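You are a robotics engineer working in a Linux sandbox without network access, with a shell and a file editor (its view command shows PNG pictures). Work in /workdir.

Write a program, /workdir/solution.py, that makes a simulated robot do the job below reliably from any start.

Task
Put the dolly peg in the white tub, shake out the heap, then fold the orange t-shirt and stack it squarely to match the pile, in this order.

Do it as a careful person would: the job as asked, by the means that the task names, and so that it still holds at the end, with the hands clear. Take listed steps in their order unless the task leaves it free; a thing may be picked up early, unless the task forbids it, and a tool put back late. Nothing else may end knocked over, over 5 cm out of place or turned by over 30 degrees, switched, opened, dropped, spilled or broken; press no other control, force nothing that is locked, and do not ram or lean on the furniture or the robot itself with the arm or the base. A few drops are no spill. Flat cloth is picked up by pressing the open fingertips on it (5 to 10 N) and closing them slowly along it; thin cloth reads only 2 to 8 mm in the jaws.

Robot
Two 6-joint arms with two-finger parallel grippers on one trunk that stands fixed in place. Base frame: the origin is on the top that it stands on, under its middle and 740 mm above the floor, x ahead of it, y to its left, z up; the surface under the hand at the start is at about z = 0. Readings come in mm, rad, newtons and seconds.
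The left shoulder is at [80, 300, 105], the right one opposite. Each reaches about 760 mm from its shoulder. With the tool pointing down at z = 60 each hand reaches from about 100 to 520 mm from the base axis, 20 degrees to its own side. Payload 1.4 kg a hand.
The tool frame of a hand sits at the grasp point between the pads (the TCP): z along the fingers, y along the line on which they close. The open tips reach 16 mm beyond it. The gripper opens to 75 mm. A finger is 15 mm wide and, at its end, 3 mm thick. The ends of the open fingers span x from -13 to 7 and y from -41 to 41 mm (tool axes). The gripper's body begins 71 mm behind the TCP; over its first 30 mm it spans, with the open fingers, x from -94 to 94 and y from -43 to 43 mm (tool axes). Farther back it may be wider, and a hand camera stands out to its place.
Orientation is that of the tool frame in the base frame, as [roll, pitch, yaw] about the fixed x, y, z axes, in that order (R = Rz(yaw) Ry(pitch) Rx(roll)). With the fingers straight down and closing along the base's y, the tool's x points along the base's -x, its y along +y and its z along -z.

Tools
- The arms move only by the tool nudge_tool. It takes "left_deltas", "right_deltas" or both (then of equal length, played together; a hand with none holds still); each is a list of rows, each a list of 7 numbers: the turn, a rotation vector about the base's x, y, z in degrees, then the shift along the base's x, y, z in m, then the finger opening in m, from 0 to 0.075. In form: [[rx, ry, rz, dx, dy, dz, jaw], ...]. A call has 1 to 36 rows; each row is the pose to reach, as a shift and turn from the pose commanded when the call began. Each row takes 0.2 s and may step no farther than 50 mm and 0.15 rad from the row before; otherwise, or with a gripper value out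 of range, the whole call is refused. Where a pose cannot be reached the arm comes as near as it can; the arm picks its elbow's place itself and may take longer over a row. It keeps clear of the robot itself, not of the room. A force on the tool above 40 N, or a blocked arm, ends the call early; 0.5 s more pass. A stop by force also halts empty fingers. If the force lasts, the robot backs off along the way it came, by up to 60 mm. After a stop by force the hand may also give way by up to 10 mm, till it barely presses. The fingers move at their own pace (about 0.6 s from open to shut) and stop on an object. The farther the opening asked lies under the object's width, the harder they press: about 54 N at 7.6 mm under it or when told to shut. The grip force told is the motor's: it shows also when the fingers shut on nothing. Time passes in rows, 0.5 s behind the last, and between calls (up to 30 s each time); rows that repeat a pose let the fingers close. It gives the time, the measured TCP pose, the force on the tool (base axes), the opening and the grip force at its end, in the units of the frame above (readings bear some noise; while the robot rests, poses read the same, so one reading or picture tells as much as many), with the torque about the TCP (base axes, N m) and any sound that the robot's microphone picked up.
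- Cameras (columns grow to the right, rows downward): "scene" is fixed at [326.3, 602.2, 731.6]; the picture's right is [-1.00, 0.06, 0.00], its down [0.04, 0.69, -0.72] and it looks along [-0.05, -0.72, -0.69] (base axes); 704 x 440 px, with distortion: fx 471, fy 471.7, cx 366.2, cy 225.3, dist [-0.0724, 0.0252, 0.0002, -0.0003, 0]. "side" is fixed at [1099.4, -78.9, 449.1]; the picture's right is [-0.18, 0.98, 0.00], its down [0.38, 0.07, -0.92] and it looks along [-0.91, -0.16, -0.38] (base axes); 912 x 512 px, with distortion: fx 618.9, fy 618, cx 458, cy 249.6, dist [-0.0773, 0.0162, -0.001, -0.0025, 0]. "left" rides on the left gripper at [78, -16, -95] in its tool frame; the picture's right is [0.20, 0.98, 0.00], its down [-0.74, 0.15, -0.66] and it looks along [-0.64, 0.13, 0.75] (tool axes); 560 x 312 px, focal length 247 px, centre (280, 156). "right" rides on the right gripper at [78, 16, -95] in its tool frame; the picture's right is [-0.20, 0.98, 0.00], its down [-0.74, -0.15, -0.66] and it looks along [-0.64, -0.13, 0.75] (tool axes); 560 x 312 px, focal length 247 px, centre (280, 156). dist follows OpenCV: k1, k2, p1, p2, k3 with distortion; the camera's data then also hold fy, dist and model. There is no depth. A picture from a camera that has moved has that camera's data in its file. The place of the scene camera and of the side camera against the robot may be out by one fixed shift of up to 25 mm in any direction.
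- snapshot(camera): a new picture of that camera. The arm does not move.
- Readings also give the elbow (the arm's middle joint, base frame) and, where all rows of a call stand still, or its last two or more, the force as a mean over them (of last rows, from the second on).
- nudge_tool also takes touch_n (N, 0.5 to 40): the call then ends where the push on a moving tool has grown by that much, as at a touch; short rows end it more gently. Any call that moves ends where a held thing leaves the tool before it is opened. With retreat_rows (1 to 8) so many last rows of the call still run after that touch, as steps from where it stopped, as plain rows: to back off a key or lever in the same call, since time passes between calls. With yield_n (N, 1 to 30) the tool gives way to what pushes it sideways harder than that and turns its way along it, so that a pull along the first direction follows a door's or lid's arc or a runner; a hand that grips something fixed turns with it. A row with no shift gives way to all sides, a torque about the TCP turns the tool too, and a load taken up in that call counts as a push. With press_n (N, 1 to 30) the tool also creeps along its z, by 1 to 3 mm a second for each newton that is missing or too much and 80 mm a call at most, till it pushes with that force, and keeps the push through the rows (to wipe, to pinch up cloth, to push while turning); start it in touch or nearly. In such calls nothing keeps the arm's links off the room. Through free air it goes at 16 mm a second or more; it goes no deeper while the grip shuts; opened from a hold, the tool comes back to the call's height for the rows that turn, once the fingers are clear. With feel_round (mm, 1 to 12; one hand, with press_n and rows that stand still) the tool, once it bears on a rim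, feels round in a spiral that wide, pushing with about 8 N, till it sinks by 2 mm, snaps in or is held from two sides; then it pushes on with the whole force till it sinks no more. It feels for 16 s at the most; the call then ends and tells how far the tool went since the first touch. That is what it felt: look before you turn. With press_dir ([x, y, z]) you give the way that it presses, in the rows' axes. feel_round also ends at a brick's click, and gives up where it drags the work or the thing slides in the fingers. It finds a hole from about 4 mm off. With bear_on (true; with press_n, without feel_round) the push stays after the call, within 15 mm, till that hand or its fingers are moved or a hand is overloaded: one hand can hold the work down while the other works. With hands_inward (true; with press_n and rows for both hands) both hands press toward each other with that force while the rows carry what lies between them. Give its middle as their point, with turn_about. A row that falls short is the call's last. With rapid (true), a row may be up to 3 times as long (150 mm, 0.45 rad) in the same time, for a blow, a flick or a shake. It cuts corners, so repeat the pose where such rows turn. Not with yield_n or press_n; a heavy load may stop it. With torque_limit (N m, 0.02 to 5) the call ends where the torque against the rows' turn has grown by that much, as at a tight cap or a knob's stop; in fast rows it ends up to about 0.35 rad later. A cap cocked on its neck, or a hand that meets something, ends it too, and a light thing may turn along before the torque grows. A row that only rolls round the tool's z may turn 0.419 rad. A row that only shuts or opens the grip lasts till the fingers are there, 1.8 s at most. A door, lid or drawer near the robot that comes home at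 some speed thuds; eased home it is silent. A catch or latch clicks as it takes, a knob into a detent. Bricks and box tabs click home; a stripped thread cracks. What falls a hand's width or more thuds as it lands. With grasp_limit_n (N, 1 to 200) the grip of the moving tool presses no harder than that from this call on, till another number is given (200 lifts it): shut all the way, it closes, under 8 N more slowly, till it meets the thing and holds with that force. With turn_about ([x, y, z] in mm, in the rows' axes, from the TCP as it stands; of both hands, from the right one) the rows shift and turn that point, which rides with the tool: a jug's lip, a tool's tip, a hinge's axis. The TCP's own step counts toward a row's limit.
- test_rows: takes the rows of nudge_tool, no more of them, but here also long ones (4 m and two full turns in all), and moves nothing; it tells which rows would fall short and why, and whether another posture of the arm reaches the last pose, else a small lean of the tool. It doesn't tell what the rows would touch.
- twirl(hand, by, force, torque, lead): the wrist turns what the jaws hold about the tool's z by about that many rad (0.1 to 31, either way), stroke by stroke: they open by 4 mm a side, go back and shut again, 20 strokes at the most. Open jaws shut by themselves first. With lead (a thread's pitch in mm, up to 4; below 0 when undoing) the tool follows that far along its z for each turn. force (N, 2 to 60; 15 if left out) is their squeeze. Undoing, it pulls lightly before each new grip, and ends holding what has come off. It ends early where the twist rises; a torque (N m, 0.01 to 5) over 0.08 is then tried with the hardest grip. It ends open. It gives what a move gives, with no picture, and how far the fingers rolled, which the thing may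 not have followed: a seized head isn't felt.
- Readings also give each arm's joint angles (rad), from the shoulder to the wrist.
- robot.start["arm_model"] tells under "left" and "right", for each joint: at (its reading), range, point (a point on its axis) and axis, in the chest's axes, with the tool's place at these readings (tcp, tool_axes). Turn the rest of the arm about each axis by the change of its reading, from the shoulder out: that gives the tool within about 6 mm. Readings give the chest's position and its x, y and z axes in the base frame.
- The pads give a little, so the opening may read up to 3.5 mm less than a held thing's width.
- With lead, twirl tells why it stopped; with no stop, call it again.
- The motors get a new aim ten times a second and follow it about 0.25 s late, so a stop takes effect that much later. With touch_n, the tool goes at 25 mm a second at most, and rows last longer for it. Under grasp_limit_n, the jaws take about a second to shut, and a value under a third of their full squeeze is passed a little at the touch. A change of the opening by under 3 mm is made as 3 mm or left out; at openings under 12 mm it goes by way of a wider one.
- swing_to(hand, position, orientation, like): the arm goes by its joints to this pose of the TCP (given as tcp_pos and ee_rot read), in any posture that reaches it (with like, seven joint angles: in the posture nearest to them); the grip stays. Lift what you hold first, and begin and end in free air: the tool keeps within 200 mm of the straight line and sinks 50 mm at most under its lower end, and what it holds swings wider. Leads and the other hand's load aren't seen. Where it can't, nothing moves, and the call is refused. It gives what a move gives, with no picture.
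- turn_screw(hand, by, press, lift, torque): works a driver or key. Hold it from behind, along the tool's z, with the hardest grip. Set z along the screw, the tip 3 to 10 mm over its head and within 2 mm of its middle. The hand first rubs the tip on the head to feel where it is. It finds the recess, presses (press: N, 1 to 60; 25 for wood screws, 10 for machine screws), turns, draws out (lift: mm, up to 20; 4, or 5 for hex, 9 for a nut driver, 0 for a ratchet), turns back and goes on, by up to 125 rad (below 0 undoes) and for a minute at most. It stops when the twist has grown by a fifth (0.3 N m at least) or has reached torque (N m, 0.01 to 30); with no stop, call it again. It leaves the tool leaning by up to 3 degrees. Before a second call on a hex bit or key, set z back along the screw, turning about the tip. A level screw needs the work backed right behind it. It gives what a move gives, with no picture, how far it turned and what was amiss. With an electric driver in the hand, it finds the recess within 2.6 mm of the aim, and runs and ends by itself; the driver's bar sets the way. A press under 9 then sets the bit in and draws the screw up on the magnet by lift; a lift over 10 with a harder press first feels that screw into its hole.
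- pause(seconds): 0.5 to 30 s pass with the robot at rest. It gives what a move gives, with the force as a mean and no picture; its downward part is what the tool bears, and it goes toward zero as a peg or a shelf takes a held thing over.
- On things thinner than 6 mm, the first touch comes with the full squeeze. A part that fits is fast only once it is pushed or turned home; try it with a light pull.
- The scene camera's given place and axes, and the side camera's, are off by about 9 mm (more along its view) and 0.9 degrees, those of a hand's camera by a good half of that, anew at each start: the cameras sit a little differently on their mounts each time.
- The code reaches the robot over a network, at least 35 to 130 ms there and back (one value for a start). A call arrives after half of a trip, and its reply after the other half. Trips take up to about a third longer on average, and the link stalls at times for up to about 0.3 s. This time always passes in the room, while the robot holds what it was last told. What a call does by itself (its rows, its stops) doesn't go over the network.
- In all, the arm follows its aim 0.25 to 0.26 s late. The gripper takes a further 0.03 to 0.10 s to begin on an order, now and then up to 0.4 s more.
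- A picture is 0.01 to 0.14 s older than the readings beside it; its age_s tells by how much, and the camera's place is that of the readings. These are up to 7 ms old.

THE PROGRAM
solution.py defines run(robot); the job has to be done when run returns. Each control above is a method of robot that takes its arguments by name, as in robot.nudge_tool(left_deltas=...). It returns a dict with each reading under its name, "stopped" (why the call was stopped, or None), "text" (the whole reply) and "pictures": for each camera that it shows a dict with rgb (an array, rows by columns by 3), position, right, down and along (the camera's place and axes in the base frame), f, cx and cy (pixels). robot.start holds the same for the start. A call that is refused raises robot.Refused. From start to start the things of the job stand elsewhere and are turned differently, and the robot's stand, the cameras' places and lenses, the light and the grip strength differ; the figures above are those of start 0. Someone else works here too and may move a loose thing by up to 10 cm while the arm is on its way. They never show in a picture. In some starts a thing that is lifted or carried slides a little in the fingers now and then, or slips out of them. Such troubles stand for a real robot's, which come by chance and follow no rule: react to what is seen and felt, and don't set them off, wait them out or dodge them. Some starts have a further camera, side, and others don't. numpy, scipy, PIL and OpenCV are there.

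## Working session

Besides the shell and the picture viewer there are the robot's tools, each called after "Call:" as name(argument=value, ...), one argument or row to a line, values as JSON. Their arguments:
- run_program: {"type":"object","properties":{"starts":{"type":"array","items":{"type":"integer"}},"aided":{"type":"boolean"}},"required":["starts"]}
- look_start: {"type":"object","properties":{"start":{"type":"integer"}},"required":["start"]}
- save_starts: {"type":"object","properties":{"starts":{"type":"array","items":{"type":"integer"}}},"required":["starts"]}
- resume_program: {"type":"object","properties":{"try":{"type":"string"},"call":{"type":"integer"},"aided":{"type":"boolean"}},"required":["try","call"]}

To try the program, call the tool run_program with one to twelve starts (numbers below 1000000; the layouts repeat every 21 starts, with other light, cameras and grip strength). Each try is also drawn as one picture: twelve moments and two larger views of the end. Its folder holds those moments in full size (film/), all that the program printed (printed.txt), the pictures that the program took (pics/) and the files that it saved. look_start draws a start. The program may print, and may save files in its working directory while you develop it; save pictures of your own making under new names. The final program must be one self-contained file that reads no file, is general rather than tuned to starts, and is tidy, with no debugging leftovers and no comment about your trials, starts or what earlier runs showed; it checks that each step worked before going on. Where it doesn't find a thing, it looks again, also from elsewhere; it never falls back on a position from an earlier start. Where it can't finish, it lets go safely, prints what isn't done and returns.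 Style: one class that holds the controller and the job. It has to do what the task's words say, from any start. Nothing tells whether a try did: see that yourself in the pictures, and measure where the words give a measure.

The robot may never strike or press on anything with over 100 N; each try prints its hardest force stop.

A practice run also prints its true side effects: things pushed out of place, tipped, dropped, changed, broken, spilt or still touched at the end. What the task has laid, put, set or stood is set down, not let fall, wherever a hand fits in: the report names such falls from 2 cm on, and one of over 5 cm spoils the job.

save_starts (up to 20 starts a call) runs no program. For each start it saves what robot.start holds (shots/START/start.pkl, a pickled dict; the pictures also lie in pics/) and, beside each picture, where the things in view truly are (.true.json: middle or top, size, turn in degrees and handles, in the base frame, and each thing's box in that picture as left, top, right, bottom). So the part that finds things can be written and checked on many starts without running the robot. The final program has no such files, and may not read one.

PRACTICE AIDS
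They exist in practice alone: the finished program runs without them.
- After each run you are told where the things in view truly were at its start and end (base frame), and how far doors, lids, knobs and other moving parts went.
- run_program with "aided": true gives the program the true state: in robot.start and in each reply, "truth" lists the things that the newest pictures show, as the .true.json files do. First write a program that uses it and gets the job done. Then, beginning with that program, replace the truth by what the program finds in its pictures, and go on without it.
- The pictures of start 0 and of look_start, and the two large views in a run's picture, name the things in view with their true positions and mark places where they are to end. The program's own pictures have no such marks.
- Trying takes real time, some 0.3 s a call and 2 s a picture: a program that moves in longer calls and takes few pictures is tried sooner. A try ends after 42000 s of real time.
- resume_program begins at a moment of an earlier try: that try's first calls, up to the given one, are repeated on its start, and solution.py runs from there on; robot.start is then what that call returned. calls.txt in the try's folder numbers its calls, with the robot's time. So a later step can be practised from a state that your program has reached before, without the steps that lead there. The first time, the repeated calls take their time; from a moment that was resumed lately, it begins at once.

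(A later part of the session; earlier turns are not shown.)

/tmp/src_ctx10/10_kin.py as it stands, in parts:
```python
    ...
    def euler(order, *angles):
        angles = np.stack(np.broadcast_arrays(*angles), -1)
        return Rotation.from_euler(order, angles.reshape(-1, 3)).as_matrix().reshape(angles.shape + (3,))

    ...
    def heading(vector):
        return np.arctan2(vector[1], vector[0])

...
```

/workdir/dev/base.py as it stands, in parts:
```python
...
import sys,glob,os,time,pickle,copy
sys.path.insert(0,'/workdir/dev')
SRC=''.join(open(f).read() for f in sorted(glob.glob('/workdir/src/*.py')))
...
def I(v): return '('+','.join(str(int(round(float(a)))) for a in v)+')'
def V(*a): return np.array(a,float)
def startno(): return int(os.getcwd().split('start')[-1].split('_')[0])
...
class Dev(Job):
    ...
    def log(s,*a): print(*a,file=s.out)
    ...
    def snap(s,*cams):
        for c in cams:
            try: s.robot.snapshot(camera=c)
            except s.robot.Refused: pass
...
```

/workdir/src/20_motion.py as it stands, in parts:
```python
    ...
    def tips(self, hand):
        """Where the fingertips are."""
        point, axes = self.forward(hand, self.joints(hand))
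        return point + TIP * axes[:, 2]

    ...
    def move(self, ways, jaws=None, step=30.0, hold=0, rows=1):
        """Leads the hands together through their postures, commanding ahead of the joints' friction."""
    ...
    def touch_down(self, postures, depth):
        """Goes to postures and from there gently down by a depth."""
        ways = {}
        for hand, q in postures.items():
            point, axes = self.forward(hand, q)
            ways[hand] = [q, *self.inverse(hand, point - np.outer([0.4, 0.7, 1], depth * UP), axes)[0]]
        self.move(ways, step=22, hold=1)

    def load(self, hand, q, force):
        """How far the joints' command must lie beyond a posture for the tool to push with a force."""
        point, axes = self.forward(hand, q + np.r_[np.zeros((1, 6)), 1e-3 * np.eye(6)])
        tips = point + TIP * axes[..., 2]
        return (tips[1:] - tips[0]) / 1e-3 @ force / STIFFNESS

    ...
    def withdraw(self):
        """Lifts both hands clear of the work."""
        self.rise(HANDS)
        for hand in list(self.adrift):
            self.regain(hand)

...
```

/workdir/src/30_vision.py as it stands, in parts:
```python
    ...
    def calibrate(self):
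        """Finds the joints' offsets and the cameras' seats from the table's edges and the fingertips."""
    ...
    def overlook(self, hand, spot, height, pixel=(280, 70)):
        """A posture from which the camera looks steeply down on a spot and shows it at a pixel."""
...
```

```bash
cd /workdir && f(){ awk -v n=$3 '/^STROKE/{c++} c==n' runs/038_start$1/log.txt | grep -E "STROKE|shove|feel|drag|FELT" | cut -c1-100 | sed -e 's/ t=[0-9/]*//' -e 's/ w=0.0//' -e 's/<stroke//'; }; f 9 x 10; f 0 x 11; f 3 x 2; f 13 x 3; python3 - <<'E'
import pickle,numpy as np
np.set_printoptions(precision=2,suppress=True,linewidth=200)
f=open('/workdir/runs/038_start0/dyn.pkl','rb')
while True:
    try: n,d=pickle.load(f)
    except EOFError: break
    if n>=272 and 'left' in d: print(n,d['left'][0],d['left'][1])
E
```

```text
STROKE left pile (719,-18) 93 (217,183) at (712,132) by (-12,-140) heading -18
[225] feel<feel  |r (239,-369,328) e(-5,9,3) F(-1,2,2)
[226] feel<feel  |l (705,130,27) e(-6,-2,-12) F(1,-1,1)
[227] touch_down<feel  |l (713,130,9) e(1,-2,9) F(1,0,2)
[228] feel<feel  |l (707,132,0) e(64,-20,105) F(-3,-2,12)
[229] feel<feel  |l (707,132,1) e(66,-20,115) F(-4,0,17)
FELT (707,132,1)
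[230] shove  |l (716,130,20) e(4,-2,-7) F(-1,0,-2)
[231] shove  |l (715,124,19) e(4,2,-4) F(-2,1,-1)
[232] shove  |l (706,109,11) e(0,0,-10) F(8,-1,-1)
[233] shove  |l (706,97,16) e(-1,1,-6) F(-6,1,-1)
[234] shove  |l (707,75,27) e(0,1,6) F(-10,2,0)
[235] shove  |l (712,62,28) e(6,8,17) F(-8,4,2)
[236] shove  |l (710,29,28) e(11,2,28) F(-2,2,2)
[237] shove  |l (704,12,28) e(12,3,29) F(0,1,2)
[238] shove  |l (700,-6,29) e(12,4,30) F(-9,5,3)
[239] shove  |l (695,6,29) e(6,-8,6) F(8,-4,2)
[241] stroke<shove  |l (244,373,329) e(0,-5,4) F(-2,-2,2)
STROKE left pile (719,-84) 94 (225,185) at (664,67) by (20,-110) heading -24
[263] feel<feel  |r (239,-369,329) e(-5,8,4) F(-2,2,1)
[264] feel<feel  |l (658,66,25) e(-6,-1,-15) F(8,-3,-1)
[265] touch_down<feel  |l (665,66,10) e(1,-2,9) F(0,0,2)
[266] feel<feel  |l (661,65,0) e(68,-31,101) F(0,0,11)
[267] feel<feel  |l (661,65,-2) e(69,-31,109) F(-2,1,16)
[268] feel<feel  |l (660,65,-3) e(69,-31,110) F(-2,2,16)
FELT (660,65,-3)
[269] shove  |l (668,63,24) e(4,-4,0) F(-1,0,-2)
[270] shove  |l (672,57,34) e(6,0,14) F(-6,2,0)
[271] shove  |l (663,46,8) e(0,0,5) F(0,0,1)
[272] shove  |l (668,32,12) e(-1,-1,8) F(-7,4,1)
[273] shove  |l (674,19,9) e(0,5,6) F(-9,5,1)
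[274] shove  |l (677,-5,9) e(0,4,5) F(-8,5,0)
[275] shove  |l (681,-22,10) e(1,5,5) F(-8,5,-1)
[276] shove  |l (695,-40,37) e(11,7,31) F(-9,6,2)
[277] shove  |l (674,-23,6) e(-4,0,-24) F(9,-4,-1)
STROKE right pile (733,-105) 123 (222,192) at (700,-48) by (-108,110) heading 21
[53] feel<feel  |l (239,375,328) e(-5,-3,4) F(0,0,-2)
[54] feel<feel  |r (704,-43,95) e(4,5,12) F(2,1,2)
[55] touch_down<feel  |r (701,-48,59) e(1,1,17) F(0,0,0)
[56] feel<feel  |r (692,-55,30) e(53,20,89) F(-1,0,7)
[57] feel<feel  |r (694,-54,30) e(59,23,117) F(-1,0,15)
FELT (694,-54,30)
[58] drag  |r (577,54,33) e(59,11,76) F(2,-2,9)
[59] drag  |r (589,54,61) e(3,-4,-11) F(6,4,0)
[61] stroke<drag  |l (228,370,341) e(-5,-3,5) F(-1,0,-1)
STROKE right pile (729,-110) 105 (221,182) at (696,-50) by (-110,104) heading 21
[70] feel<feel  |l (239,377,330) e(-5,-1,5) F(0,-1,0)
[71] feel<feel  |r (697,-48,85) e(1,2,3) F(2,0,0)
[72] touch_down<feel  |r (700,-48,48) e(4,2,6) F(7,2,2)
[73] feel<feel  |r (695,-50,35) e(60,27,102) F(0,1,10)
[74] feel<feel  |r (695,-50,34) e(62,28,114) F(1,0,15)
FELT (695,-50,34)
[75] drag  |r (583,41,39) e(71,7,76) F(7,0,12)
[76] drag  |r (593,46,100) e(14,-4,24) F(-5,-4,1)
[78] stroke<drag  |l (228,372,341) e(-5,-1,5) F(0,0,0)
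272 [0.37 0.97 1.12 0.17 1.62 1.54] [0.37 0.94 1.15 0.14 1.61 1.52]
273 [0.4  1.03 1.02 0.22 1.64 1.56] [0.39 1.   1.05 0.2  1.64 1.54]
274 [0.44 1.09 0.89 0.28 1.67 1.58] [0.43 1.06 0.92 0.26 1.66 1.57]
275 [0.46 1.17 0.74 0.36 1.69 1.6 ] [0.45 1.13 0.78 0.34 1.68 1.59]
276 [0.49 1.28 0.53 0.47 1.71 1.62] [0.47 1.21 0.56 0.41 1.71 1.61]
277 [0.45 1.1  0.76 0.37 1.65 1.57] [0.46 1.15 0.73 0.41 1.67 1.59]
278 [0.45 1.01 0.56 0.54 1.67 1.58] [0.45 1.01 0.56 0.54 1.67 1.58]
279 [0.45 1.05 0.46 0.62 1.67 1.58] [0.45 0.99 0.52 0.55 1.67 1.58]
281 [-0.39 -0.52  1.36  1.43  1.54  0.07] [-0.39 -0.52  1.36  1.43  1.54  0.07]
```

```bash
cd /workdir && ls runs/038_start3/*scene.png | head -4; ls runs/038_start13/*scene.png | head -5; python3 - <<'E'
import cv2,glob,numpy as np
rows=[]
for k in (3,13):
    fs=sorted(glob.glob(f'/workdir/runs/038_start{k}/p*_scene.png'))[:4]
    rows.append(np.hstack([cv2.resize(cv2.imread(f)[120:400,0:340],None,fx=1.15,fy=1.15) for f in fs]))
cv2.imwrite('/workdir/view/a.png',np.vstack(rows))
E
```

```text
runs/038_start3/p035_scene.png
runs/038_start3/p046_scene.png
runs/038_start3/p062_scene.png
runs/038_start3/p076_scene.png
runs/038_start13/p035_scene.png
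runs/038_start13/p046_scene.png
runs/038_start13/p063_scene.png
runs/038_start13/p079_scene.png
runs/038_start13/p096_scene.png
```

View /workdir/view/a.png

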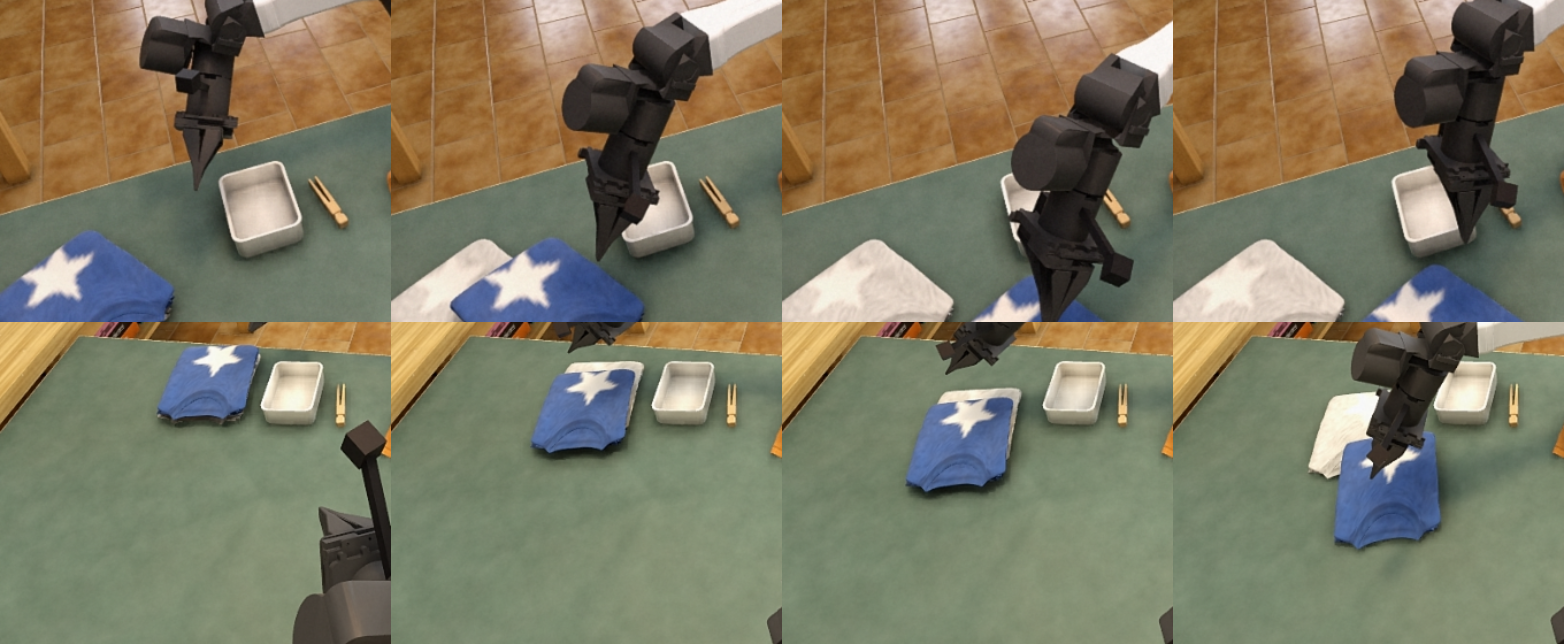

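```bash
cd /workdir && f(){ awk -v n=$3 '/^STROKE/{c++} c==n' runs/$2_start$1/log.txt | grep -E "STROKE|shove|feel|drag|FELT|slide" | grep -v "|l" | cut -c1-100 | sed -e 's/ w=0.0//' -e 's/<stroke//'; }; f 3 038 1; f 3 037 1; f 13 038 1; f 13 037 1; f 13 038 2; for k in 0 8 20 23 28 17 16 9; do echo -n "$k: "; grep -E "\] drag" runs/038_start$k/log.txt | awk 'NR%2' | sed -e 's/.*|r (.*,\(.*\)) e.*F(.*,\(.*\)).*/\1\/\2/' | tr '\n' ' '; echo; done
```

```text
STROKE right pile (826,-152) 121 (221,185) at (744,-122) by (-104,64) heading 15
[38] feel<feel t=36/56  |r (742,-116,86) e(-2,6,4) F(0,0,1)
[39] touch_down<feel t=38/58  |r (745,-121,64) e(1,1,22) F(1,0,2)
[40] feel<feel t=40/60  |r (736,-124,38) e(57,16,103) F(-5,0,9)
[41] feel<feel t=40/62  |r (738,-124,43) e(63,18,133) F(-2,0,15)
FELT (738,-124,43)
[42] drag t=44/69  |r (626,-68,36) e(66,1,66) F(7,-1,9)
[43] drag t=46/73  |r (633,-67,72) e(0,-7,-14) F(-1,-1,-2)
STROKE right pile (826,-153) 121 (221,184) at (747,-121) by (-61,110) heading 15
[38] slide t=37/51  |r (731,-118,93) e(-5,5,0) F(0,0,1)
[39] touch_down<slide t=39/53  |r (738,-122,72) e(2,1,25) F(0,1,2)
[40] slide t=44/64  |r (673,-27,50) e(72,-10,94) F(5,-3,9)
[41] slide t=47/69  |r (676,-16,148) e(2,-1,-13) F(6,3,1)
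STROKE right pile (731,-282) 97 (224,187) at (730,-328) by (-1,110) heading -2
[38] feel<feel t=37/57  |r (729,-324,82) e(-1,4,0) F(-9,2,-2)
[39] touch_down<feel t=38/60  |r (734,-327,46) e(3,1,4) F(7,0,3)
[40] feel<feel t=40/64  |r (729,-328,34) e(63,0,96) F(3,0,10)
[41] feel<feel t=41/66  |r (729,-328,34) e(66,0,108) F(1,0,16)
FELT (729,-328,34)
[42] drag t=45/75  |r (724,-236,47) e(72,-36,101) F(2,-5,12)
[43] drag t=47/80  |r (725,-231,68) e(6,-12,-7) F(6,0,-2)
STROKE right pile (731,-284) 96 (225,187) at (713,-355) by (5,110) heading -5
[38] slide t=36/51  |r (704,-354,93) e(0,0,-2) F(-5,0,-1)
[39] touch_down<slide t=38/53  |r (709,-356,59) e(4,-1,9) F(7,-2,4)
[40] slide t=44/66  |r (708,-256,50) e(62,-31,89) F(2,-4,13)
[41] slide t=46/71  |r (709,-246,165) e(2,-1,3) F(3,0,1)
STROKE right pile (733,-197) 102 (223,181) at (729,-254) by (-10,110) heading 4
[54] feel<feel t=58/97  |r (731,-250,82) e(2,5,0) F(-3,1,1)
[55] touch_down<feel t=60/100  |r (731,-251,48) e(2,3,6) F(7,0,2)
[56] feel<feel t=62/105  |r (725,-253,35) e(60,8,96) F(3,0,11)
[57] feel<feel t=62/107  |r (725,-253,34) e(62,8,107) F(0,-1,15)
[58] feel<feel t=63/109  |r (725,-253,34) e(63,8,108) F(0,-1,15)
FELT (725,-253,34)
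[59] drag t=67/119  |r (714,-157,49) e(74,-23,104) F(0,-6,13)
[60] drag t=69/124  |r (716,-158,63) e(6,-13,-11) F(6,0,-1)
0: 47/12 48/12 49/12 49/12 50/11 
8: 50/10 50/11 50/10 49/10 48/11 49/12 
20: 42/12 43/12 45/12 44/12 46/11 44/11 47/13 
23: 42/10 43/12 44/12 44/11 44/11 45/12 44/11 44/14 
28: 48/11 49/12 50/10 49/12 50/11 
17: 41/13 41/13 43/13 43/12 45/12 
16: 51/10 54/12 52/12 52/10 52/11 
9: 43/12 44/12 44/12 45/11 46/12 
```

```bash
cd /workdir && cat > solution.py <<'E'
import sys,traceback; sys.path.insert(0,'/workdir/dev')
from base import *
def run(robot):
    j=Dev(robot); k=startno(); rng=np.random.default_rng(k); h='right'
    def truth():
        T={}
        for c in ('right','scene','side'):
            j.snap(c); T.update({t['name'].split()[1]:t for t in j.truth or [] if t['name'].startswith('folded')})
            if len(T)==2: return [V(*T[n]['centre'][:2],T[n]['yaw']) for n in ('blue','white')]
    try:
        j.calibrate(); j.move({'left':PARK},step=90); b,w=truth()
        for n in range(16):
            press,step,pre=rng.choice([12,12,18,24]),rng.choice([7,14]),rng.choice([0,1])
            goal=V(690,-30) if b[1]<-110 else V(740,-170); d=goal-b[:2]; d*=100/np.linalg.norm(d)
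            for _ in range(500):
                g=rng.uniform(-1,1,2)*[58,72]; start=b[:2]+j.euler('ZYX',np.radians(b[2]),0,0)[:2,:2]@g
                if max(np.linalg.norm(p-[60,-300]) for p in (start,start+d))<710: break
            end=start+d; axes=j.euler('ZYZ',j.heading(start-[60,-300]),PI/2+1.1,1.9)
            def posture(p,z): return j.posture(h,np.append(p,z),axes,ahead=TIP,floor=20.)
            j.move({h:[posture(start,z) for z in (130,82)]},{h:0.},step=90,hold=1); j.touch_down({h:posture(start,58)},22.)
            way=[posture(p,38) for p in np.linspace(start,end,4)]
            j.move({h:way[0]+j.load(h,way[0],-(press+4*pre)*UP)},step=30 if pre else 14,hold=pre); f0=j.state['right_contact_force'][2]; z0=j.tips(h)[2]
            j.move({h:[q+j.load(h,q,press*np.append(.3*d/100,-1)) for q in way]},step=step,hold=1); F=j.state['right_contact_force']; z=j.tips(h)[2]
            j.move({h:[way[-1],posture(end,65),posture(end,130)]},step=45)
            t=truth()
            if t is None: j.log('LOST'); break
            slip=(t[0]-t[1]-b+w); j.log('EXP',k,n,'press',press,'step',step,'pre',pre,'g',I(g),'d',I(d),'off',I(b-w),'moved',I(t[0]-b),'slip',I(slip),'along',round(slip[:2]@d/100),'F',round(f0),I(F),'z',I([z0,z])); b,w=t
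            if np.linalg.norm((b-w)[:2])>50: break
    except Exception as e: print(j.n,repr(e)); j.log(traceback.format_exc())
E
echo
```

```text
(no output)
```

Call:
run_program(
  starts=[3,13,24,34,0,21,8,16],
  aided=true,
)

```text
start 3: the program ran to its end; ended at 21 s after 26 calls; force stops 0; side effects: none; picture: runs/039_start3/film.png
truly, at the start (base frame, mm): dolly peg middle [444.0, -224.0, 9.0], turned 10.0 degrees; dolly tub top [545.0, -240.0, 4.0], turned -1.0 degrees; orange t-shirt middle [254.0, -203.0, 32.0], its own corners (two of the hem, then the upper outer ends) [[250.0, -124.0, 1.0], [259.0, -196.0, 1.0], [156.0, -252.0, 1.0], [331.0, -148.0, 1.0]], the middle of its top edge [232.0, -287.0, 5.0], 21% lying open; white tub middle [545.0, -240.0, 23.0], turned -1.0 degrees; folded blue t-shirt middle [812.0, -163.0, 31.0], turned 30.0 degrees
truly, at the end (base frame, mm): dolly peg middle [444.0, -224.0, 9.0], turned 10.0 degrees; dolly tub top [545.0, -240.0, 4.0], turned -1.0 degrees; orange t-shirt middle [254.0, -203.0, 32.0], its own corners (two of the hem, then the upper outer ends) [[250.0, -124.0, 1.0], [259.0, -196.0, 1.0], [156.0, -252.0, 1.0], [331.0, -148.0, 1.0]], the middle of its top edge [232.0, -287.0, 5.0], 21% lying open; white tub middle [545.0, -240.0, 23.0], turned -1.0 degrees
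26 TypeError('cannot unpack non-iterable NoneType object')

start 13: the program ran to its end; ended at 22 s after 26 calls; force stops 0; side effects: none; picture: runs/039_start13/film.png
truly, at the start (base frame, mm): dolly peg middle [452.0, -244.0, 9.0], turned 11.0 degrees; dolly tub top [550.0, -255.0, 4.0], turned 4.0 degrees; orange t-shirt middle [254.0, -203.0, 32.0], its own corners (two of the hem, then the upper outer ends) [[250.0, -124.0, 1.0], [259.0, -196.0, 1.0], [156.0, -252.0, 1.0], [331.0, -148.0, 1.0]], the middle of its top edge [232.0, -287.0, 5.0], 21% lying open; white tub middle [550.0, -255.0, 23.0], turned 4.0 degrees; folded blue t-shirt middle [734.0, -267.0, 31.0], turned 7.0 degrees; folded white t-shirt middle [738.0, -265.0, 10.0], turned 4.0 degrees
truly, at the end (base frame, mm): dolly peg middle [452.0, -244.0, 9.0], turned 11.0 degrees; dolly tub top [550.0, -255.0, 4.0], turned 4.0 degrees; orange t-shirt middle [254.0, -203.0, 32.0], its own corners (two of the hem, then the upper outer ends) [[250.0, -124.0, 1.0], [259.0, -196.0, 1.0], [156.0, -252.0, 1.0], [331.0, -148.0, 1.0]], the middle of its top edge [232.0, -287.0, 5.0], 21% lying open; white tub middle [550.0, -255.0, 23.0], turned 4.0 degrees
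26 TypeError('cannot unpack non-iterable NoneType object')

start 24: the program ran to its end; ended at 22 s after 26 calls; force stops 0; side effects: none; picture: runs/039_start24/film.png
truly, at the start (base frame, mm): dolly peg middle [444.0, -224.0, 9.0], turned 10.0 degrees; dolly tub top [545.0, -240.0, 4.0], turned -1.0 degrees; orange t-shirt middle [254.0, -203.0, 32.0], its own corners (two of the hem, then the upper outer ends) [[250.0, -124.0, 1.0], [259.0, -196.0, 1.0], [156.0, -252.0, 1.0], [331.0, -148.0, 1.0]], the middle of its top edge [232.0, -287.0, 5.0], 21% lying open; white tub middle [545.0, -240.0, 23.0], turned -1.0 degrees; folded blue t-shirt middle [812.0, -163.0, 31.0], turned 30.0 degrees
truly, at the end (base frame, mm): dolly peg middle [444.0, -224.0, 9.0], turned 10.0 degrees; dolly tub top [545.0, -240.0, 4.0], turned -1.0 degrees; orange t-shirt middle [254.0, -203.0, 32.0], its own corners (two of the hem, then the upper outer ends) [[250.0, -124.0, 1.0], [259.0, -196.0, 1.0], [156.0, -252.0, 1.0], [331.0, -148.0, 1.0]], the middle of its top edge [232.0, -287.0, 5.0], 21% lying open; white tub middle [545.0, -240.0, 23.0], turned -1.0 degrees
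26 TypeError('cannot unpack non-iterable NoneType object')

start 34: the program ran to its end; ended at 21 s after 26 calls; force stops 0; side effects: none; picture: runs/039_start34/film.png
truly, at the start (base frame, mm): dolly peg middle [452.0, -244.0, 9.0], turned 11.0 degrees; dolly tub top [550.0, -255.0, 4.0], turned 4.0 degrees; orange t-shirt middle [254.0, -203.0, 32.0], its own corners (two of the hem, then the upper outer ends) [[250.0, -124.0, 1.0], [259.0, -196.0, 1.0], [156.0, -252.0, 1.0], [331.0, -148.0, 1.0]], the middle of its top edge [232.0, -287.0, 5.0], 21% lying open; white tub middle [550.0, -255.0, 23.0], turned 4.0 degrees; fretwork board middle [527.0, 228.0, -190.0], turned 180.0 degrees; folded blue t-shirt middle [734.0, -267.0, 31.0], turned 7.0 degrees; folded white t-shirt middle [738.0, -265.0, 10.0], turned 4.0 degrees
truly, at the end (base frame, mm): dolly peg middle [452.0, -244.0, 9.0], turned 11.0 degrees; dolly tub top [550.0, -255.0, 4.0], turned 4.0 degrees; orange t-shirt middle [254.0, -203.0, 32.0], its own corners (two of the hem, then the upper outer ends) [[250.0, -124.0, 1.0], [259.0, -196.0, 1.0], [156.0, -252.0, 1.0], [331.0, -148.0, 1.0]], the middle of its top edge [232.0, -287.0, 5.0], 21% lying open; white tub middle [550.0, -255.0, 23.0], turned 4.0 degrees
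26 TypeError('cannot unpack non-iterable NoneType object')

start 0: the program ran to its end; ended at 20 s after 26 calls; force stops 0; side effects: none; picture: runs/039_start0/film.png
truly, at the start (base frame, mm): dolly peg middle [442.0, -236.0, 9.0], turned -20.0 degrees; dolly tub top [552.0, -265.0, 4.0], turned -1.0 degrees; orange t-shirt middle [254.0, -203.0, 32.0], its own corners (two of the hem, then the upper outer ends) [[250.0, -124.0, 1.0], [259.0, -196.0, 1.0], [156.0, -252.0, 1.0], [331.0, -148.0, 1.0]], the middle of its top edge [232.0, -287.0, 5.0], 21% lying open; white tub middle [552.0, -265.0, 23.0], turned -1.0 degrees; folded blue t-shirt middle [807.0, -180.0, 31.0], turned -5.0 degrees; folded white t-shirt middle [819.0, -182.0, 10.0], turned -7.0 degrees
truly, at the end (base frame, mm): dolly peg middle [442.0, -236.0, 9.0], turned -20.0 degrees; dolly tub top [552.0, -265.0, 4.0], turned -1.0 degrees; orange t-shirt middle [254.0, -203.0, 32.0], its own corners (two of the hem, then the upper outer ends) [[250.0, -124.0, 1.0], [259.0, -196.0, 1.0], [156.0, -252.0, 1.0], [331.0, -148.0, 1.0]], the middle of its top edge [232.0, -287.0, 5.0], 21% lying open; white tub middle [552.0, -265.0, 23.0], turned -1.0 degrees
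26 TypeError('cannot unpack non-iterable NoneType object')

start 21: the program ran to its end; ended at 23 s after 26 calls; force stops 0; side effects: none; picture: runs/039_start21/film.png
truly, at the start (base frame, mm): dolly peg middle [442.0, -236.0, 9.0], turned -20.0 degrees; dolly tub top [552.0, -265.0, 4.0], turned -1.0 degrees; orange t-shirt middle [254.0, -203.0, 32.0], its own corners (two of the hem, then the upper outer ends) [[250.0, -124.0, 1.0], [259.0, -196.0, 1.0], [156.0, -252.0, 1.0], [331.0, -148.0, 1.0]], the middle of its top edge [232.0, -287.0, 5.0], 21% lying open; white tub middle [552.0, -265.0, 23.0], turned -1.0 degrees; folded blue t-shirt middle [807.0, -180.0, 31.0], turned -5.0 degrees; folded white t-shirt middle [819.0, -182.0, 10.0], turned -7.0 degrees
truly, at the end (base frame, mm): dolly peg middle [442.0, -236.0, 9.0], turned -20.0 degrees; dolly tub top [552.0, -265.0, 4.0], turned -1.0 degrees; orange t-shirt middle [254.0, -203.0, 32.0], its own corners (two of the hem, then the upper outer ends) [[250.0, -124.0, 1.0], [259.0, -196.0, 1.0], [156.0, -252.0, 1.0], [331.0, -148.0, 1.0]], the middle of its top edge [232.0, -287.0, 5.0], 21% lying open; white tub middle [552.0, -265.0, 23.0], turned -1.0 degrees
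26 TypeError('cannot unpack non-iterable NoneType object')

start 8: the program ran to its end; ended at 22 s after 26 calls; force stops 0; side effects: none; picture: runs/039_start8/film.png
truly, at the start (base frame, mm): dolly peg middle [446.0, -225.0, 9.0], turned 15.0 degrees; dolly tub top [552.0, -299.0, 4.0], turned -3.0 degrees; orange t-shirt middle [254.0, -203.0, 32.0], its own corners (two of the hem, then the upper outer ends) [[250.0, -124.0, 1.0], [259.0, -196.0, 1.0], [156.0, -252.0, 1.0], [331.0, -148.0, 1.0]], the middle of its top edge [232.0, -287.0, 5.0], 21% lying open; white tub middle [552.0, -299.0, 23.0], turned -3.0 degrees; folded blue t-shirt middle [770.0, -216.0, 31.0], turned 27.0 degrees; folded white t-shirt middle [781.0, -214.0, 10.0], turned 24.0 degrees
truly, at the end (base frame, mm): dolly peg middle [446.0, -225.0, 9.0], turned 15.0 degrees; dolly tub top [552.0, -299.0, 4.0], turned -3.0 degrees; orange t-shirt middle [254.0, -203.0, 32.0], its own corners (two of the hem, then the upper outer ends) [[250.0, -124.0, 1.0], [259.0, -196.0, 1.0], [156.0, -252.0, 1.0], [331.0, -148.0, 1.0]], the middle of its top edge [232.0, -287.0, 5.0], 21% lying open; white tub middle [552.0, -299.0, 23.0], turned -3.0 degrees
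26 TypeError('cannot unpack non-iterable NoneType object')

start 16: the program ran to its end; ended at 22 s after 26 calls; force stops 0; side effects: none; picture: runs/039_start16/film.png
truly, at the start (base frame, mm): dolly peg middle [444.0, -259.0, 9.0], turned -5.0 degrees; dolly tub top [554.0, -298.0, 4.0], turned 15.0 degrees; orange t-shirt middle [236.0, -197.0, 32.0], its own corners (two of the hem, then the upper outer ends) [[240.0, -276.0, 1.0], [231.0, -204.0, 1.0], [334.0, -148.0, 1.0], [159.0, -252.0, 1.0]], the middle of its top edge [258.0, -113.0, 5.0], 21% lying open; white tub middle [554.0, -298.0, 23.0], turned 15.0 degrees; folded blue t-shirt middle [765.0, -226.0, 31.0], turned -3.0 degrees; folded white t-shirt middle [776.0, -228.0, 10.0], turned -5.0 degrees
truly, at the end (base frame, mm): dolly peg middle [444.0, -259.0, 9.0], turned -5.0 degrees; dolly tub top [554.0, -298.0, 4.0], turned 15.0 degrees; orange t-shirt middle [236.0, -197.0, 32.0], its own corners (two of the hem, then the upper outer ends) [[240.0, -276.0, 1.0], [231.0, -204.0, 1.0], [334.0, -148.0, 1.0], [159.0, -252.0, 1.0]], the middle of its top edge [258.0, -113.0, 5.0], 21% lying open; white tub middle [554.0, -298.0, 23.0], turned 15.0 degrees
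26 TypeError('cannot unpack non-iterable NoneType object')
```

```bash
cd /workdir && python3 - <<'E'
import pickle,glob
for f in sorted(glob.glob('runs/039_start0/p02*.pkl'))+sorted(glob.glob('runs/037_start3/p03[4-6]*.pkl')):
    p=pickle.load(open(f,'rb')); print(f,[t['name'] for t in p['truth'] or []])
E
```

```text
runs/039_start0/p021_left.pkl ['dolly peg', 'dolly tub', 'orange t-shirt', 'white tub']
runs/039_start0/p022_right.pkl ['dolly peg', 'dolly tub', 'orange t-shirt', 'white tub']
runs/039_start0/p024_right.pkl ['dolly peg', 'dolly tub', 'orange t-shirt', 'white tub']
runs/039_start0/p025_scene.pkl ['dolly peg', 'dolly tub', 'orange t-shirt', 'white tub']
runs/039_start0/p026_side.pkl ['dolly peg', 'dolly tub', 'orange t-shirt', 'white tub']
runs/037_start3/p034_right.pkl ['dolly peg', 'dolly tub', 'orange t-shirt', 'white tub', 'folded blue t-shirt', 'folded white t-shirt']
runs/037_start3/p035_scene.pkl ['dolly peg', 'dolly tub', 'orange t-shirt', 'white tub', 'folded blue t-shirt', 'folded white t-shirt']
runs/037_start3/p036_side.pkl ['dolly peg', 'dolly tub', 'orange t-shirt', 'white tub', 'folded blue t-shirt', 'folded white t-shirt']
```

```bash
cd /workdir && python3 - <<'E'
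s=open('solution.py').read()
s=s.replace("""        for c in ('right','scene','side'):
            j.snap(c);""","""        for px in ((160,110),(400,110)):
            j.move({h:j.overlook(h,V(700,-130),330,px)},step=90); j.snap(h);""").replace("T.update({t['name'].split()[1]:t","T.update({t['name'].split()[1]:t")
s=s.replace("        for px in","        T={}\n        for px in",1).replace("        T={}\n        T={}\n","        T={}\n")
open('solution.py','w').write(s)
E
sed -n 4,10p solution.py
```

```text
    j=Dev(robot); k=startno(); rng=np.random.default_rng(k); h='right'
    def truth():
        T={}
        for px in ((160,110),(400,110)):
            j.move({h:j.overlook(h,V(700,-130),330,px)},step=90); j.snap(h); T.update({t['name'].split()[1]:t for t in j.truth or [] if t['name'].startswith('folded')})
            if len(T)==2: return [V(*T[n]['centre'][:2],T[n]['yaw']) for n in ('blue','white')]
    try:
```

Call:
run_program(
  starts=[3,13,24,34,21,8],
  aided=true,
)

```text
start 3: the program ran to its end; ended at 32 s after 28 calls; force stops 0; side effects: tee pile is still touched; picture: runs/040_start3/film.png
truly, at the start (base frame, mm): dolly peg middle [444.0, -224.0, 9.0], turned 10.0 degrees; dolly tub top [545.0, -240.0, 4.0], turned -1.0 degrees; orange t-shirt middle [254.0, -203.0, 32.0], its own corners (two of the hem, then the upper outer ends) [[250.0, -124.0, 1.0], [259.0, -196.0, 1.0], [156.0, -252.0, 1.0], [331.0, -148.0, 1.0]], the middle of its top edge [232.0, -287.0, 5.0], 21% lying open; white tub middle [545.0, -240.0, 23.0], turned -1.0 degrees; folded blue t-shirt middle [812.0, -163.0, 31.0], turned 30.0 degrees
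truly, at the end (base frame, mm): dolly peg middle [444.0, -224.0, 9.0], turned 10.0 degrees; dolly tub top [545.0, -240.0, 4.0], turned -1.0 degrees; orange t-shirt middle [254.0, -203.0, 32.0], its own corners (two of the hem, then the upper outer ends) [[250.0, -124.0, 1.0], [259.0, -196.0, 1.0], [156.0, -252.0, 1.0], [331.0, -148.0, 1.0]], the middle of its top edge [232.0, -287.0, 5.0], 21% lying open; folded blue t-shirt middle [811.0, -162.0, 29.0], turned 31.0 degrees; folded white t-shirt middle [823.0, -161.0, 10.0], turned 28.0 degrees; white tub middle [545.0, -240.0, 23.0], turned -1.0 degrees
28 Mishap('a move was cut short')

start 13: the program ran to its end; ended at 30 s after 28 calls; force stops 0; side effects: tee pile is still touched; picture: runs/040_start13/film.png
truly, at the start (base frame, mm): dolly peg middle [452.0, -244.0, 9.0], turned 11.0 degrees; dolly tub top [550.0, -255.0, 4.0], turned 4.0 degrees; orange t-shirt middle [254.0, -203.0, 32.0], its own corners (two of the hem, then the upper outer ends) [[250.0, -124.0, 1.0], [259.0, -196.0, 1.0], [156.0, -252.0, 1.0], [331.0, -148.0, 1.0]], the middle of its top edge [232.0, -287.0, 5.0], 21% lying open; white tub middle [550.0, -255.0, 23.0], turned 4.0 degrees; folded blue t-shirt middle [734.0, -267.0, 31.0], turned 7.0 degrees; folded white t-shirt middle [738.0, -265.0, 10.0], turned 4.0 degrees
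truly, at the end (base frame, mm): dolly peg middle [452.0, -244.0, 9.0], turned 11.0 degrees; dolly tub top [550.0, -255.0, 4.0], turned 4.0 degrees; orange t-shirt middle [254.0, -203.0, 32.0], its own corners (two of the hem, then the upper outer ends) [[250.0, -124.0, 1.0], [259.0, -196.0, 1.0], [156.0, -252.0, 1.0], [331.0, -148.0, 1.0]], the middle of its top edge [232.0, -287.0, 5.0], 21% lying open; folded blue t-shirt middle [735.0, -267.0, 29.0], turned 6.0 degrees; folded white t-shirt middle [740.0, -265.0, 10.0], turned 3.0 degrees; white tub middle [550.0, -255.0, 23.0], turned 4.0 degrees
28 Mishap('a move was cut short')

start 24: the program ran to its end; ended at 58 s after 42 calls; force stops 0; side effects: tee pile was pushed out of place; tee pile is still touched; picture: runs/040_start24/film.png
truly, at the start (base frame, mm): dolly peg middle [444.0, -224.0, 9.0], turned 10.0 degrees; dolly tub top [545.0, -240.0, 4.0], turned -1.0 degrees; orange t-shirt middle [254.0, -203.0, 32.0], its own corners (two of the hem, then the upper outer ends) [[250.0, -124.0, 1.0], [259.0, -196.0, 1.0], [156.0, -252.0, 1.0], [331.0, -148.0, 1.0]], the middle of its top edge [232.0, -287.0, 5.0], 21% lying open; white tub middle [545.0, -240.0, 23.0], turned -1.0 degrees; folded blue t-shirt middle [812.0, -163.0, 31.0], turned 30.0 degrees
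truly, at the end (base frame, mm): dolly peg middle [444.0, -224.0, 9.0], turned 10.0 degrees; dolly tub top [545.0, -240.0, 4.0], turned -1.0 degrees; orange t-shirt middle [254.0, -203.0, 32.0], its own corners (two of the hem, then the upper outer ends) [[250.0, -124.0, 1.0], [259.0, -196.0, 1.0], [156.0, -252.0, 1.0], [331.0, -148.0, 1.0]], the middle of its top edge [232.0, -287.0, 5.0], 21% lying open; folded blue t-shirt middle [725.0, -189.0, 29.0], turned 32.0 degrees; folded white t-shirt middle [737.0, -187.0, 10.0], turned 29.0 degrees; white tub middle [545.0, -240.0, 23.0], turned -1.0 degrees
42 Mishap('a move was cut short')

start 34: the program ran to its end; ended at 46 s after 35 calls; force stops 0; side effects: tee pile was pushed out of place; tee pile is still touched; picture: runs/040_start34/film.png
truly, at the start (base frame, mm): dolly peg middle [452.0, -244.0, 9.0], turned 11.0 degrees; dolly tub top [550.0, -255.0, 4.0], turned 4.0 degrees; orange t-shirt middle [254.0, -203.0, 32.0], its own corners (two of the hem, then the upper outer ends) [[250.0, -124.0, 1.0], [259.0, -196.0, 1.0], [156.0, -252.0, 1.0], [331.0, -148.0, 1.0]], the middle of its top edge [232.0, -287.0, 5.0], 21% lying open; white tub middle [550.0, -255.0, 23.0], turned 4.0 degrees; fretwork board middle [527.0, 228.0, -190.0], turned 180.0 degrees; folded blue t-shirt middle [734.0, -267.0, 31.0], turned 7.0 degrees; folded white t-shirt middle [738.0, -265.0, 10.0], turned 4.0 degrees
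truly, at the end (base frame, mm): dolly peg middle [452.0, -244.0, 9.0], turned 11.0 degrees; dolly tub top [550.0, -255.0, 4.0], turned 4.0 degrees; orange t-shirt middle [254.0, -203.0, 32.0], its own corners (two of the hem, then the upper outer ends) [[250.0, -124.0, 1.0], [259.0, -196.0, 1.0], [156.0, -252.0, 1.0], [331.0, -148.0, 1.0]], the middle of its top edge [232.0, -287.0, 5.0], 21% lying open; folded blue t-shirt middle [719.0, -181.0, 29.0], turned 5.0 degrees; folded white t-shirt middle [726.0, -196.0, 10.0], turned 3.0 degrees; white tub middle [550.0, -255.0, 23.0], turned 4.0 degrees
35 Mishap('a move was cut short')

start 21: the program ran to its end; ended at 45 s after 35 calls; force stops 0; side effects: tee pile was pushed out of place; tee pile is still touched; picture: runs/040_start21/film.png
truly, at the start (base frame, mm): dolly peg middle [442.0, -236.0, 9.0], turned -20.0 degrees; dolly tub top [552.0, -265.0, 4.0], turned -1.0 degrees; orange t-shirt middle [254.0, -203.0, 32.0], its own corners (two of the hem, then the upper outer ends) [[250.0, -124.0, 1.0], [259.0, -196.0, 1.0], [156.0, -252.0, 1.0], [331.0, -148.0, 1.0]], the middle of its top edge [232.0, -287.0, 5.0], 21% lying open; white tub middle [552.0, -265.0, 23.0], turned -1.0 degrees; folded blue t-shirt middle [807.0, -180.0, 31.0], turned -5.0 degrees; folded white t-shirt middle [819.0, -182.0, 10.0], turned -7.0 degrees
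truly, at the end (base frame, mm): dolly peg middle [442.0, -236.0, 9.0], turned -20.0 degrees; dolly tub top [552.0, -265.0, 4.0], turned -1.0 degrees; orange t-shirt middle [254.0, -203.0, 32.0], its own corners (two of the hem, then the upper outer ends) [[250.0, -124.0, 1.0], [259.0, -196.0, 1.0], [156.0, -252.0, 1.0], [331.0, -148.0, 1.0]], the middle of its top edge [232.0, -287.0, 5.0], 21% lying open; folded blue t-shirt middle [765.0, -136.0, 29.0], turned -14.0 degrees; folded white t-shirt middle [775.0, -140.0, 10.0], turned -17.0 degrees; white tub middle [552.0, -265.0, 23.0], turned -1.0 degrees
35 Mishap('a move was cut short')

start 8: the program ran to its end; ended at 47 s after 35 calls; force stops 0; side effects: tee pile was pushed out of place; tee pile is still touched; picture: runs/040_start8/film.png
truly, at the start (base frame, mm): dolly peg middle [446.0, -225.0, 9.0], turned 15.0 degrees; dolly tub top [552.0, -299.0, 4.0], turned -3.0 degrees; orange t-shirt middle [254.0, -203.0, 32.0], its own corners (two of the hem, then the upper outer ends) [[250.0, -124.0, 1.0], [259.0, -196.0, 1.0], [156.0, -252.0, 1.0], [331.0, -148.0, 1.0]], the middle of its top edge [232.0, -287.0, 5.0], 21% lying open; white tub middle [552.0, -299.0, 23.0], turned -3.0 degrees; folded blue t-shirt middle [770.0, -216.0, 31.0], turned 27.0 degrees; folded white t-shirt middle [781.0, -214.0, 10.0], turned 24.0 degrees
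truly, at the end (base frame, mm): dolly peg middle [446.0, -225.0, 9.0], turned 15.0 degrees; orange t-shirt middle [254.0, -203.0, 32.0], its own corners (two of the hem, then the upper outer ends) [[250.0, -124.0, 1.0], [259.0, -196.0, 1.0], [156.0, -252.0, 1.0], [331.0, -148.0, 1.0]], the middle of its top edge [232.0, -287.0, 5.0], 21% lying open; folded blue t-shirt middle [743.0, -150.0, 29.0], turned 22.0 degrees; folded white t-shirt middle [752.0, -148.0, 10.0], turned 20.0 degrees; white tub middle [552.0, -299.0, 23.0], turned -3.0 degrees
35 Mishap('a move was cut short')
```

```bash
cd /workdir; for k in 3 13 24 34 21 8; do grep -h -E "^EXP" runs/040_start$k/log.txt | cut -c1-170; grep -h -m1 -E "short by|stopped" runs/040_start$k/log.txt | cut -c1-330; grep -B3 -m1 -E "short by|stopped" runs/040_start$k/log.txt | grep "^\[" | tail -1 | cut -c1-100; done
```

```text
[28]  t=32/48 stopped in row 20 (right hand): the arm was blocked (hand on something outside); the commanded pose is now the measured one |r (708,-133,37) e(0,0,0) F(-6,-2,0) w=0.0
[28]  t=32/48 stopped in row 20 (right hand): the arm was blocked (hand on something outside); the c
[28]  t=30/46 stopped in row 10 (right hand): the arm was blocked (hand on something outside); the commanded pose is now the measured one |r (669,-210,48) e(0,0,0) F(-5,0,1) w=0.0
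[28]  t=30/46 stopped in row 10 (right hand): the arm was blocked (hand on something outside); the c
EXP 24 0 press 12 step 7 pre 1 g (-52,31) d (-68,74) off (-11,-2,2) moved (-51,55,-3) slip (-1,1,1) along 1 F 17 (7,-3,10) z (31,35)
EXP 24 1 press 12 step 14 pre 1 g (-48,-5) d (-32,-95) off (-12,-1,3) moved (-32,-81,5) slip (0,-1,0) along 1 F 16 (1,6,10) z (31,35)
[42]  t=58/99 stopped in row 13 (right hand): the arm was blocked; the commanded pose is now the measured one |r (726,-211,35) e(0,0,0) F(-10,-1,-1) w=0.0
[42]  t=58/99 stopped in row 13 (right hand): the arm was blocked; the commanded pose is now the mea
EXP 34 0 press 12 step 7 pre 0 g (-30,22) d (-18,98) off (-4,-2,3) moved (-12,87,-2) slip (-2,17,-1) along 17 F 9 (6,-4,13) z (36,37)
[35]  t=46/81 stopped in row 21 (right hand): the arm was blocked; the commanded pose is now the measured one |r (724,-140,52) e(0,0,0) F(-11,-3,1) w=0.0
[35]  t=46/81 stopped in row 21 (right hand): the arm was blocked; the commanded pose is now the mea
EXP 21 0 press 12 step 14 pre 0 g (-56,-44) d (-62,79) off (-12,2,2) moved (-42,44,-9) slip (2,2,1) along 0 F 11 (5,-4,9) z (29,30)
[35]  t=45/73 stopped in row 11 (right hand): the arm was blocked; the commanded pose is now the measured one |r (725,-116,36) e(0,0,0) F(-7,-2,0) w=0.0
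[35]  t=45/73 stopped in row 11 (right hand): the arm was blocked; the commanded pose is now the mea
EXP 8 0 press 18 step 7 pre 0 g (-21,42) d (-40,92) off (-11,-2,3) moved (-25,67,-5) slip (3,1,-1) along 0 F 19 (6,-6,16) z (29,30)
[35]  t=47/80 stopped in row 12 (right hand): the arm was blocked (hand on something outside); the commanded pose is now the measured one |r (712,-165,36) e(0,0,0) F(0,0,1) w=0.0
[35]  t=47/80 stopped in row 12 (right hand): the arm was blocked (hand on something outside); the c
```

```bash
cd /workdir && python3 - <<'E'
s=open('solution.py').read()
s=s.replace("press,step,pre=rng.choice([12,12,18,24]),rng.choice([7,14]),rng.choice([0,1])","press,step,pre,tan=rng.choice([9,12,15]),rng.choice([7,14]),rng.choice([0,1]),rng.choice([.3,.7])")
s=s.replace("np.append(.3*d/100,-1)","np.append(tan*d/100,-1)").replace("press+4*pre","press+2*pre").replace("'pre',pre,","'pre',pre,'tan',tan,")
a=s.index("            j.move({h:way[0]+"); b=s.index("            t=truth()")
body=s[a:b]
s=s[:a]+"            f0=z0=z=0; F=[0]\n            try:\n"+''.join('    '+l+'\n' for l in body.splitlines())+"            except Mishap: j.log('EXP blocked',press,step,pre,tan,I(start)); j.withdraw()\n"+s[b:]
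open('solution.py','w').write(s)
E
python3 -c "import ast;ast.parse(open('/workdir/solution.py').read())"
```

```text
(no output)
```

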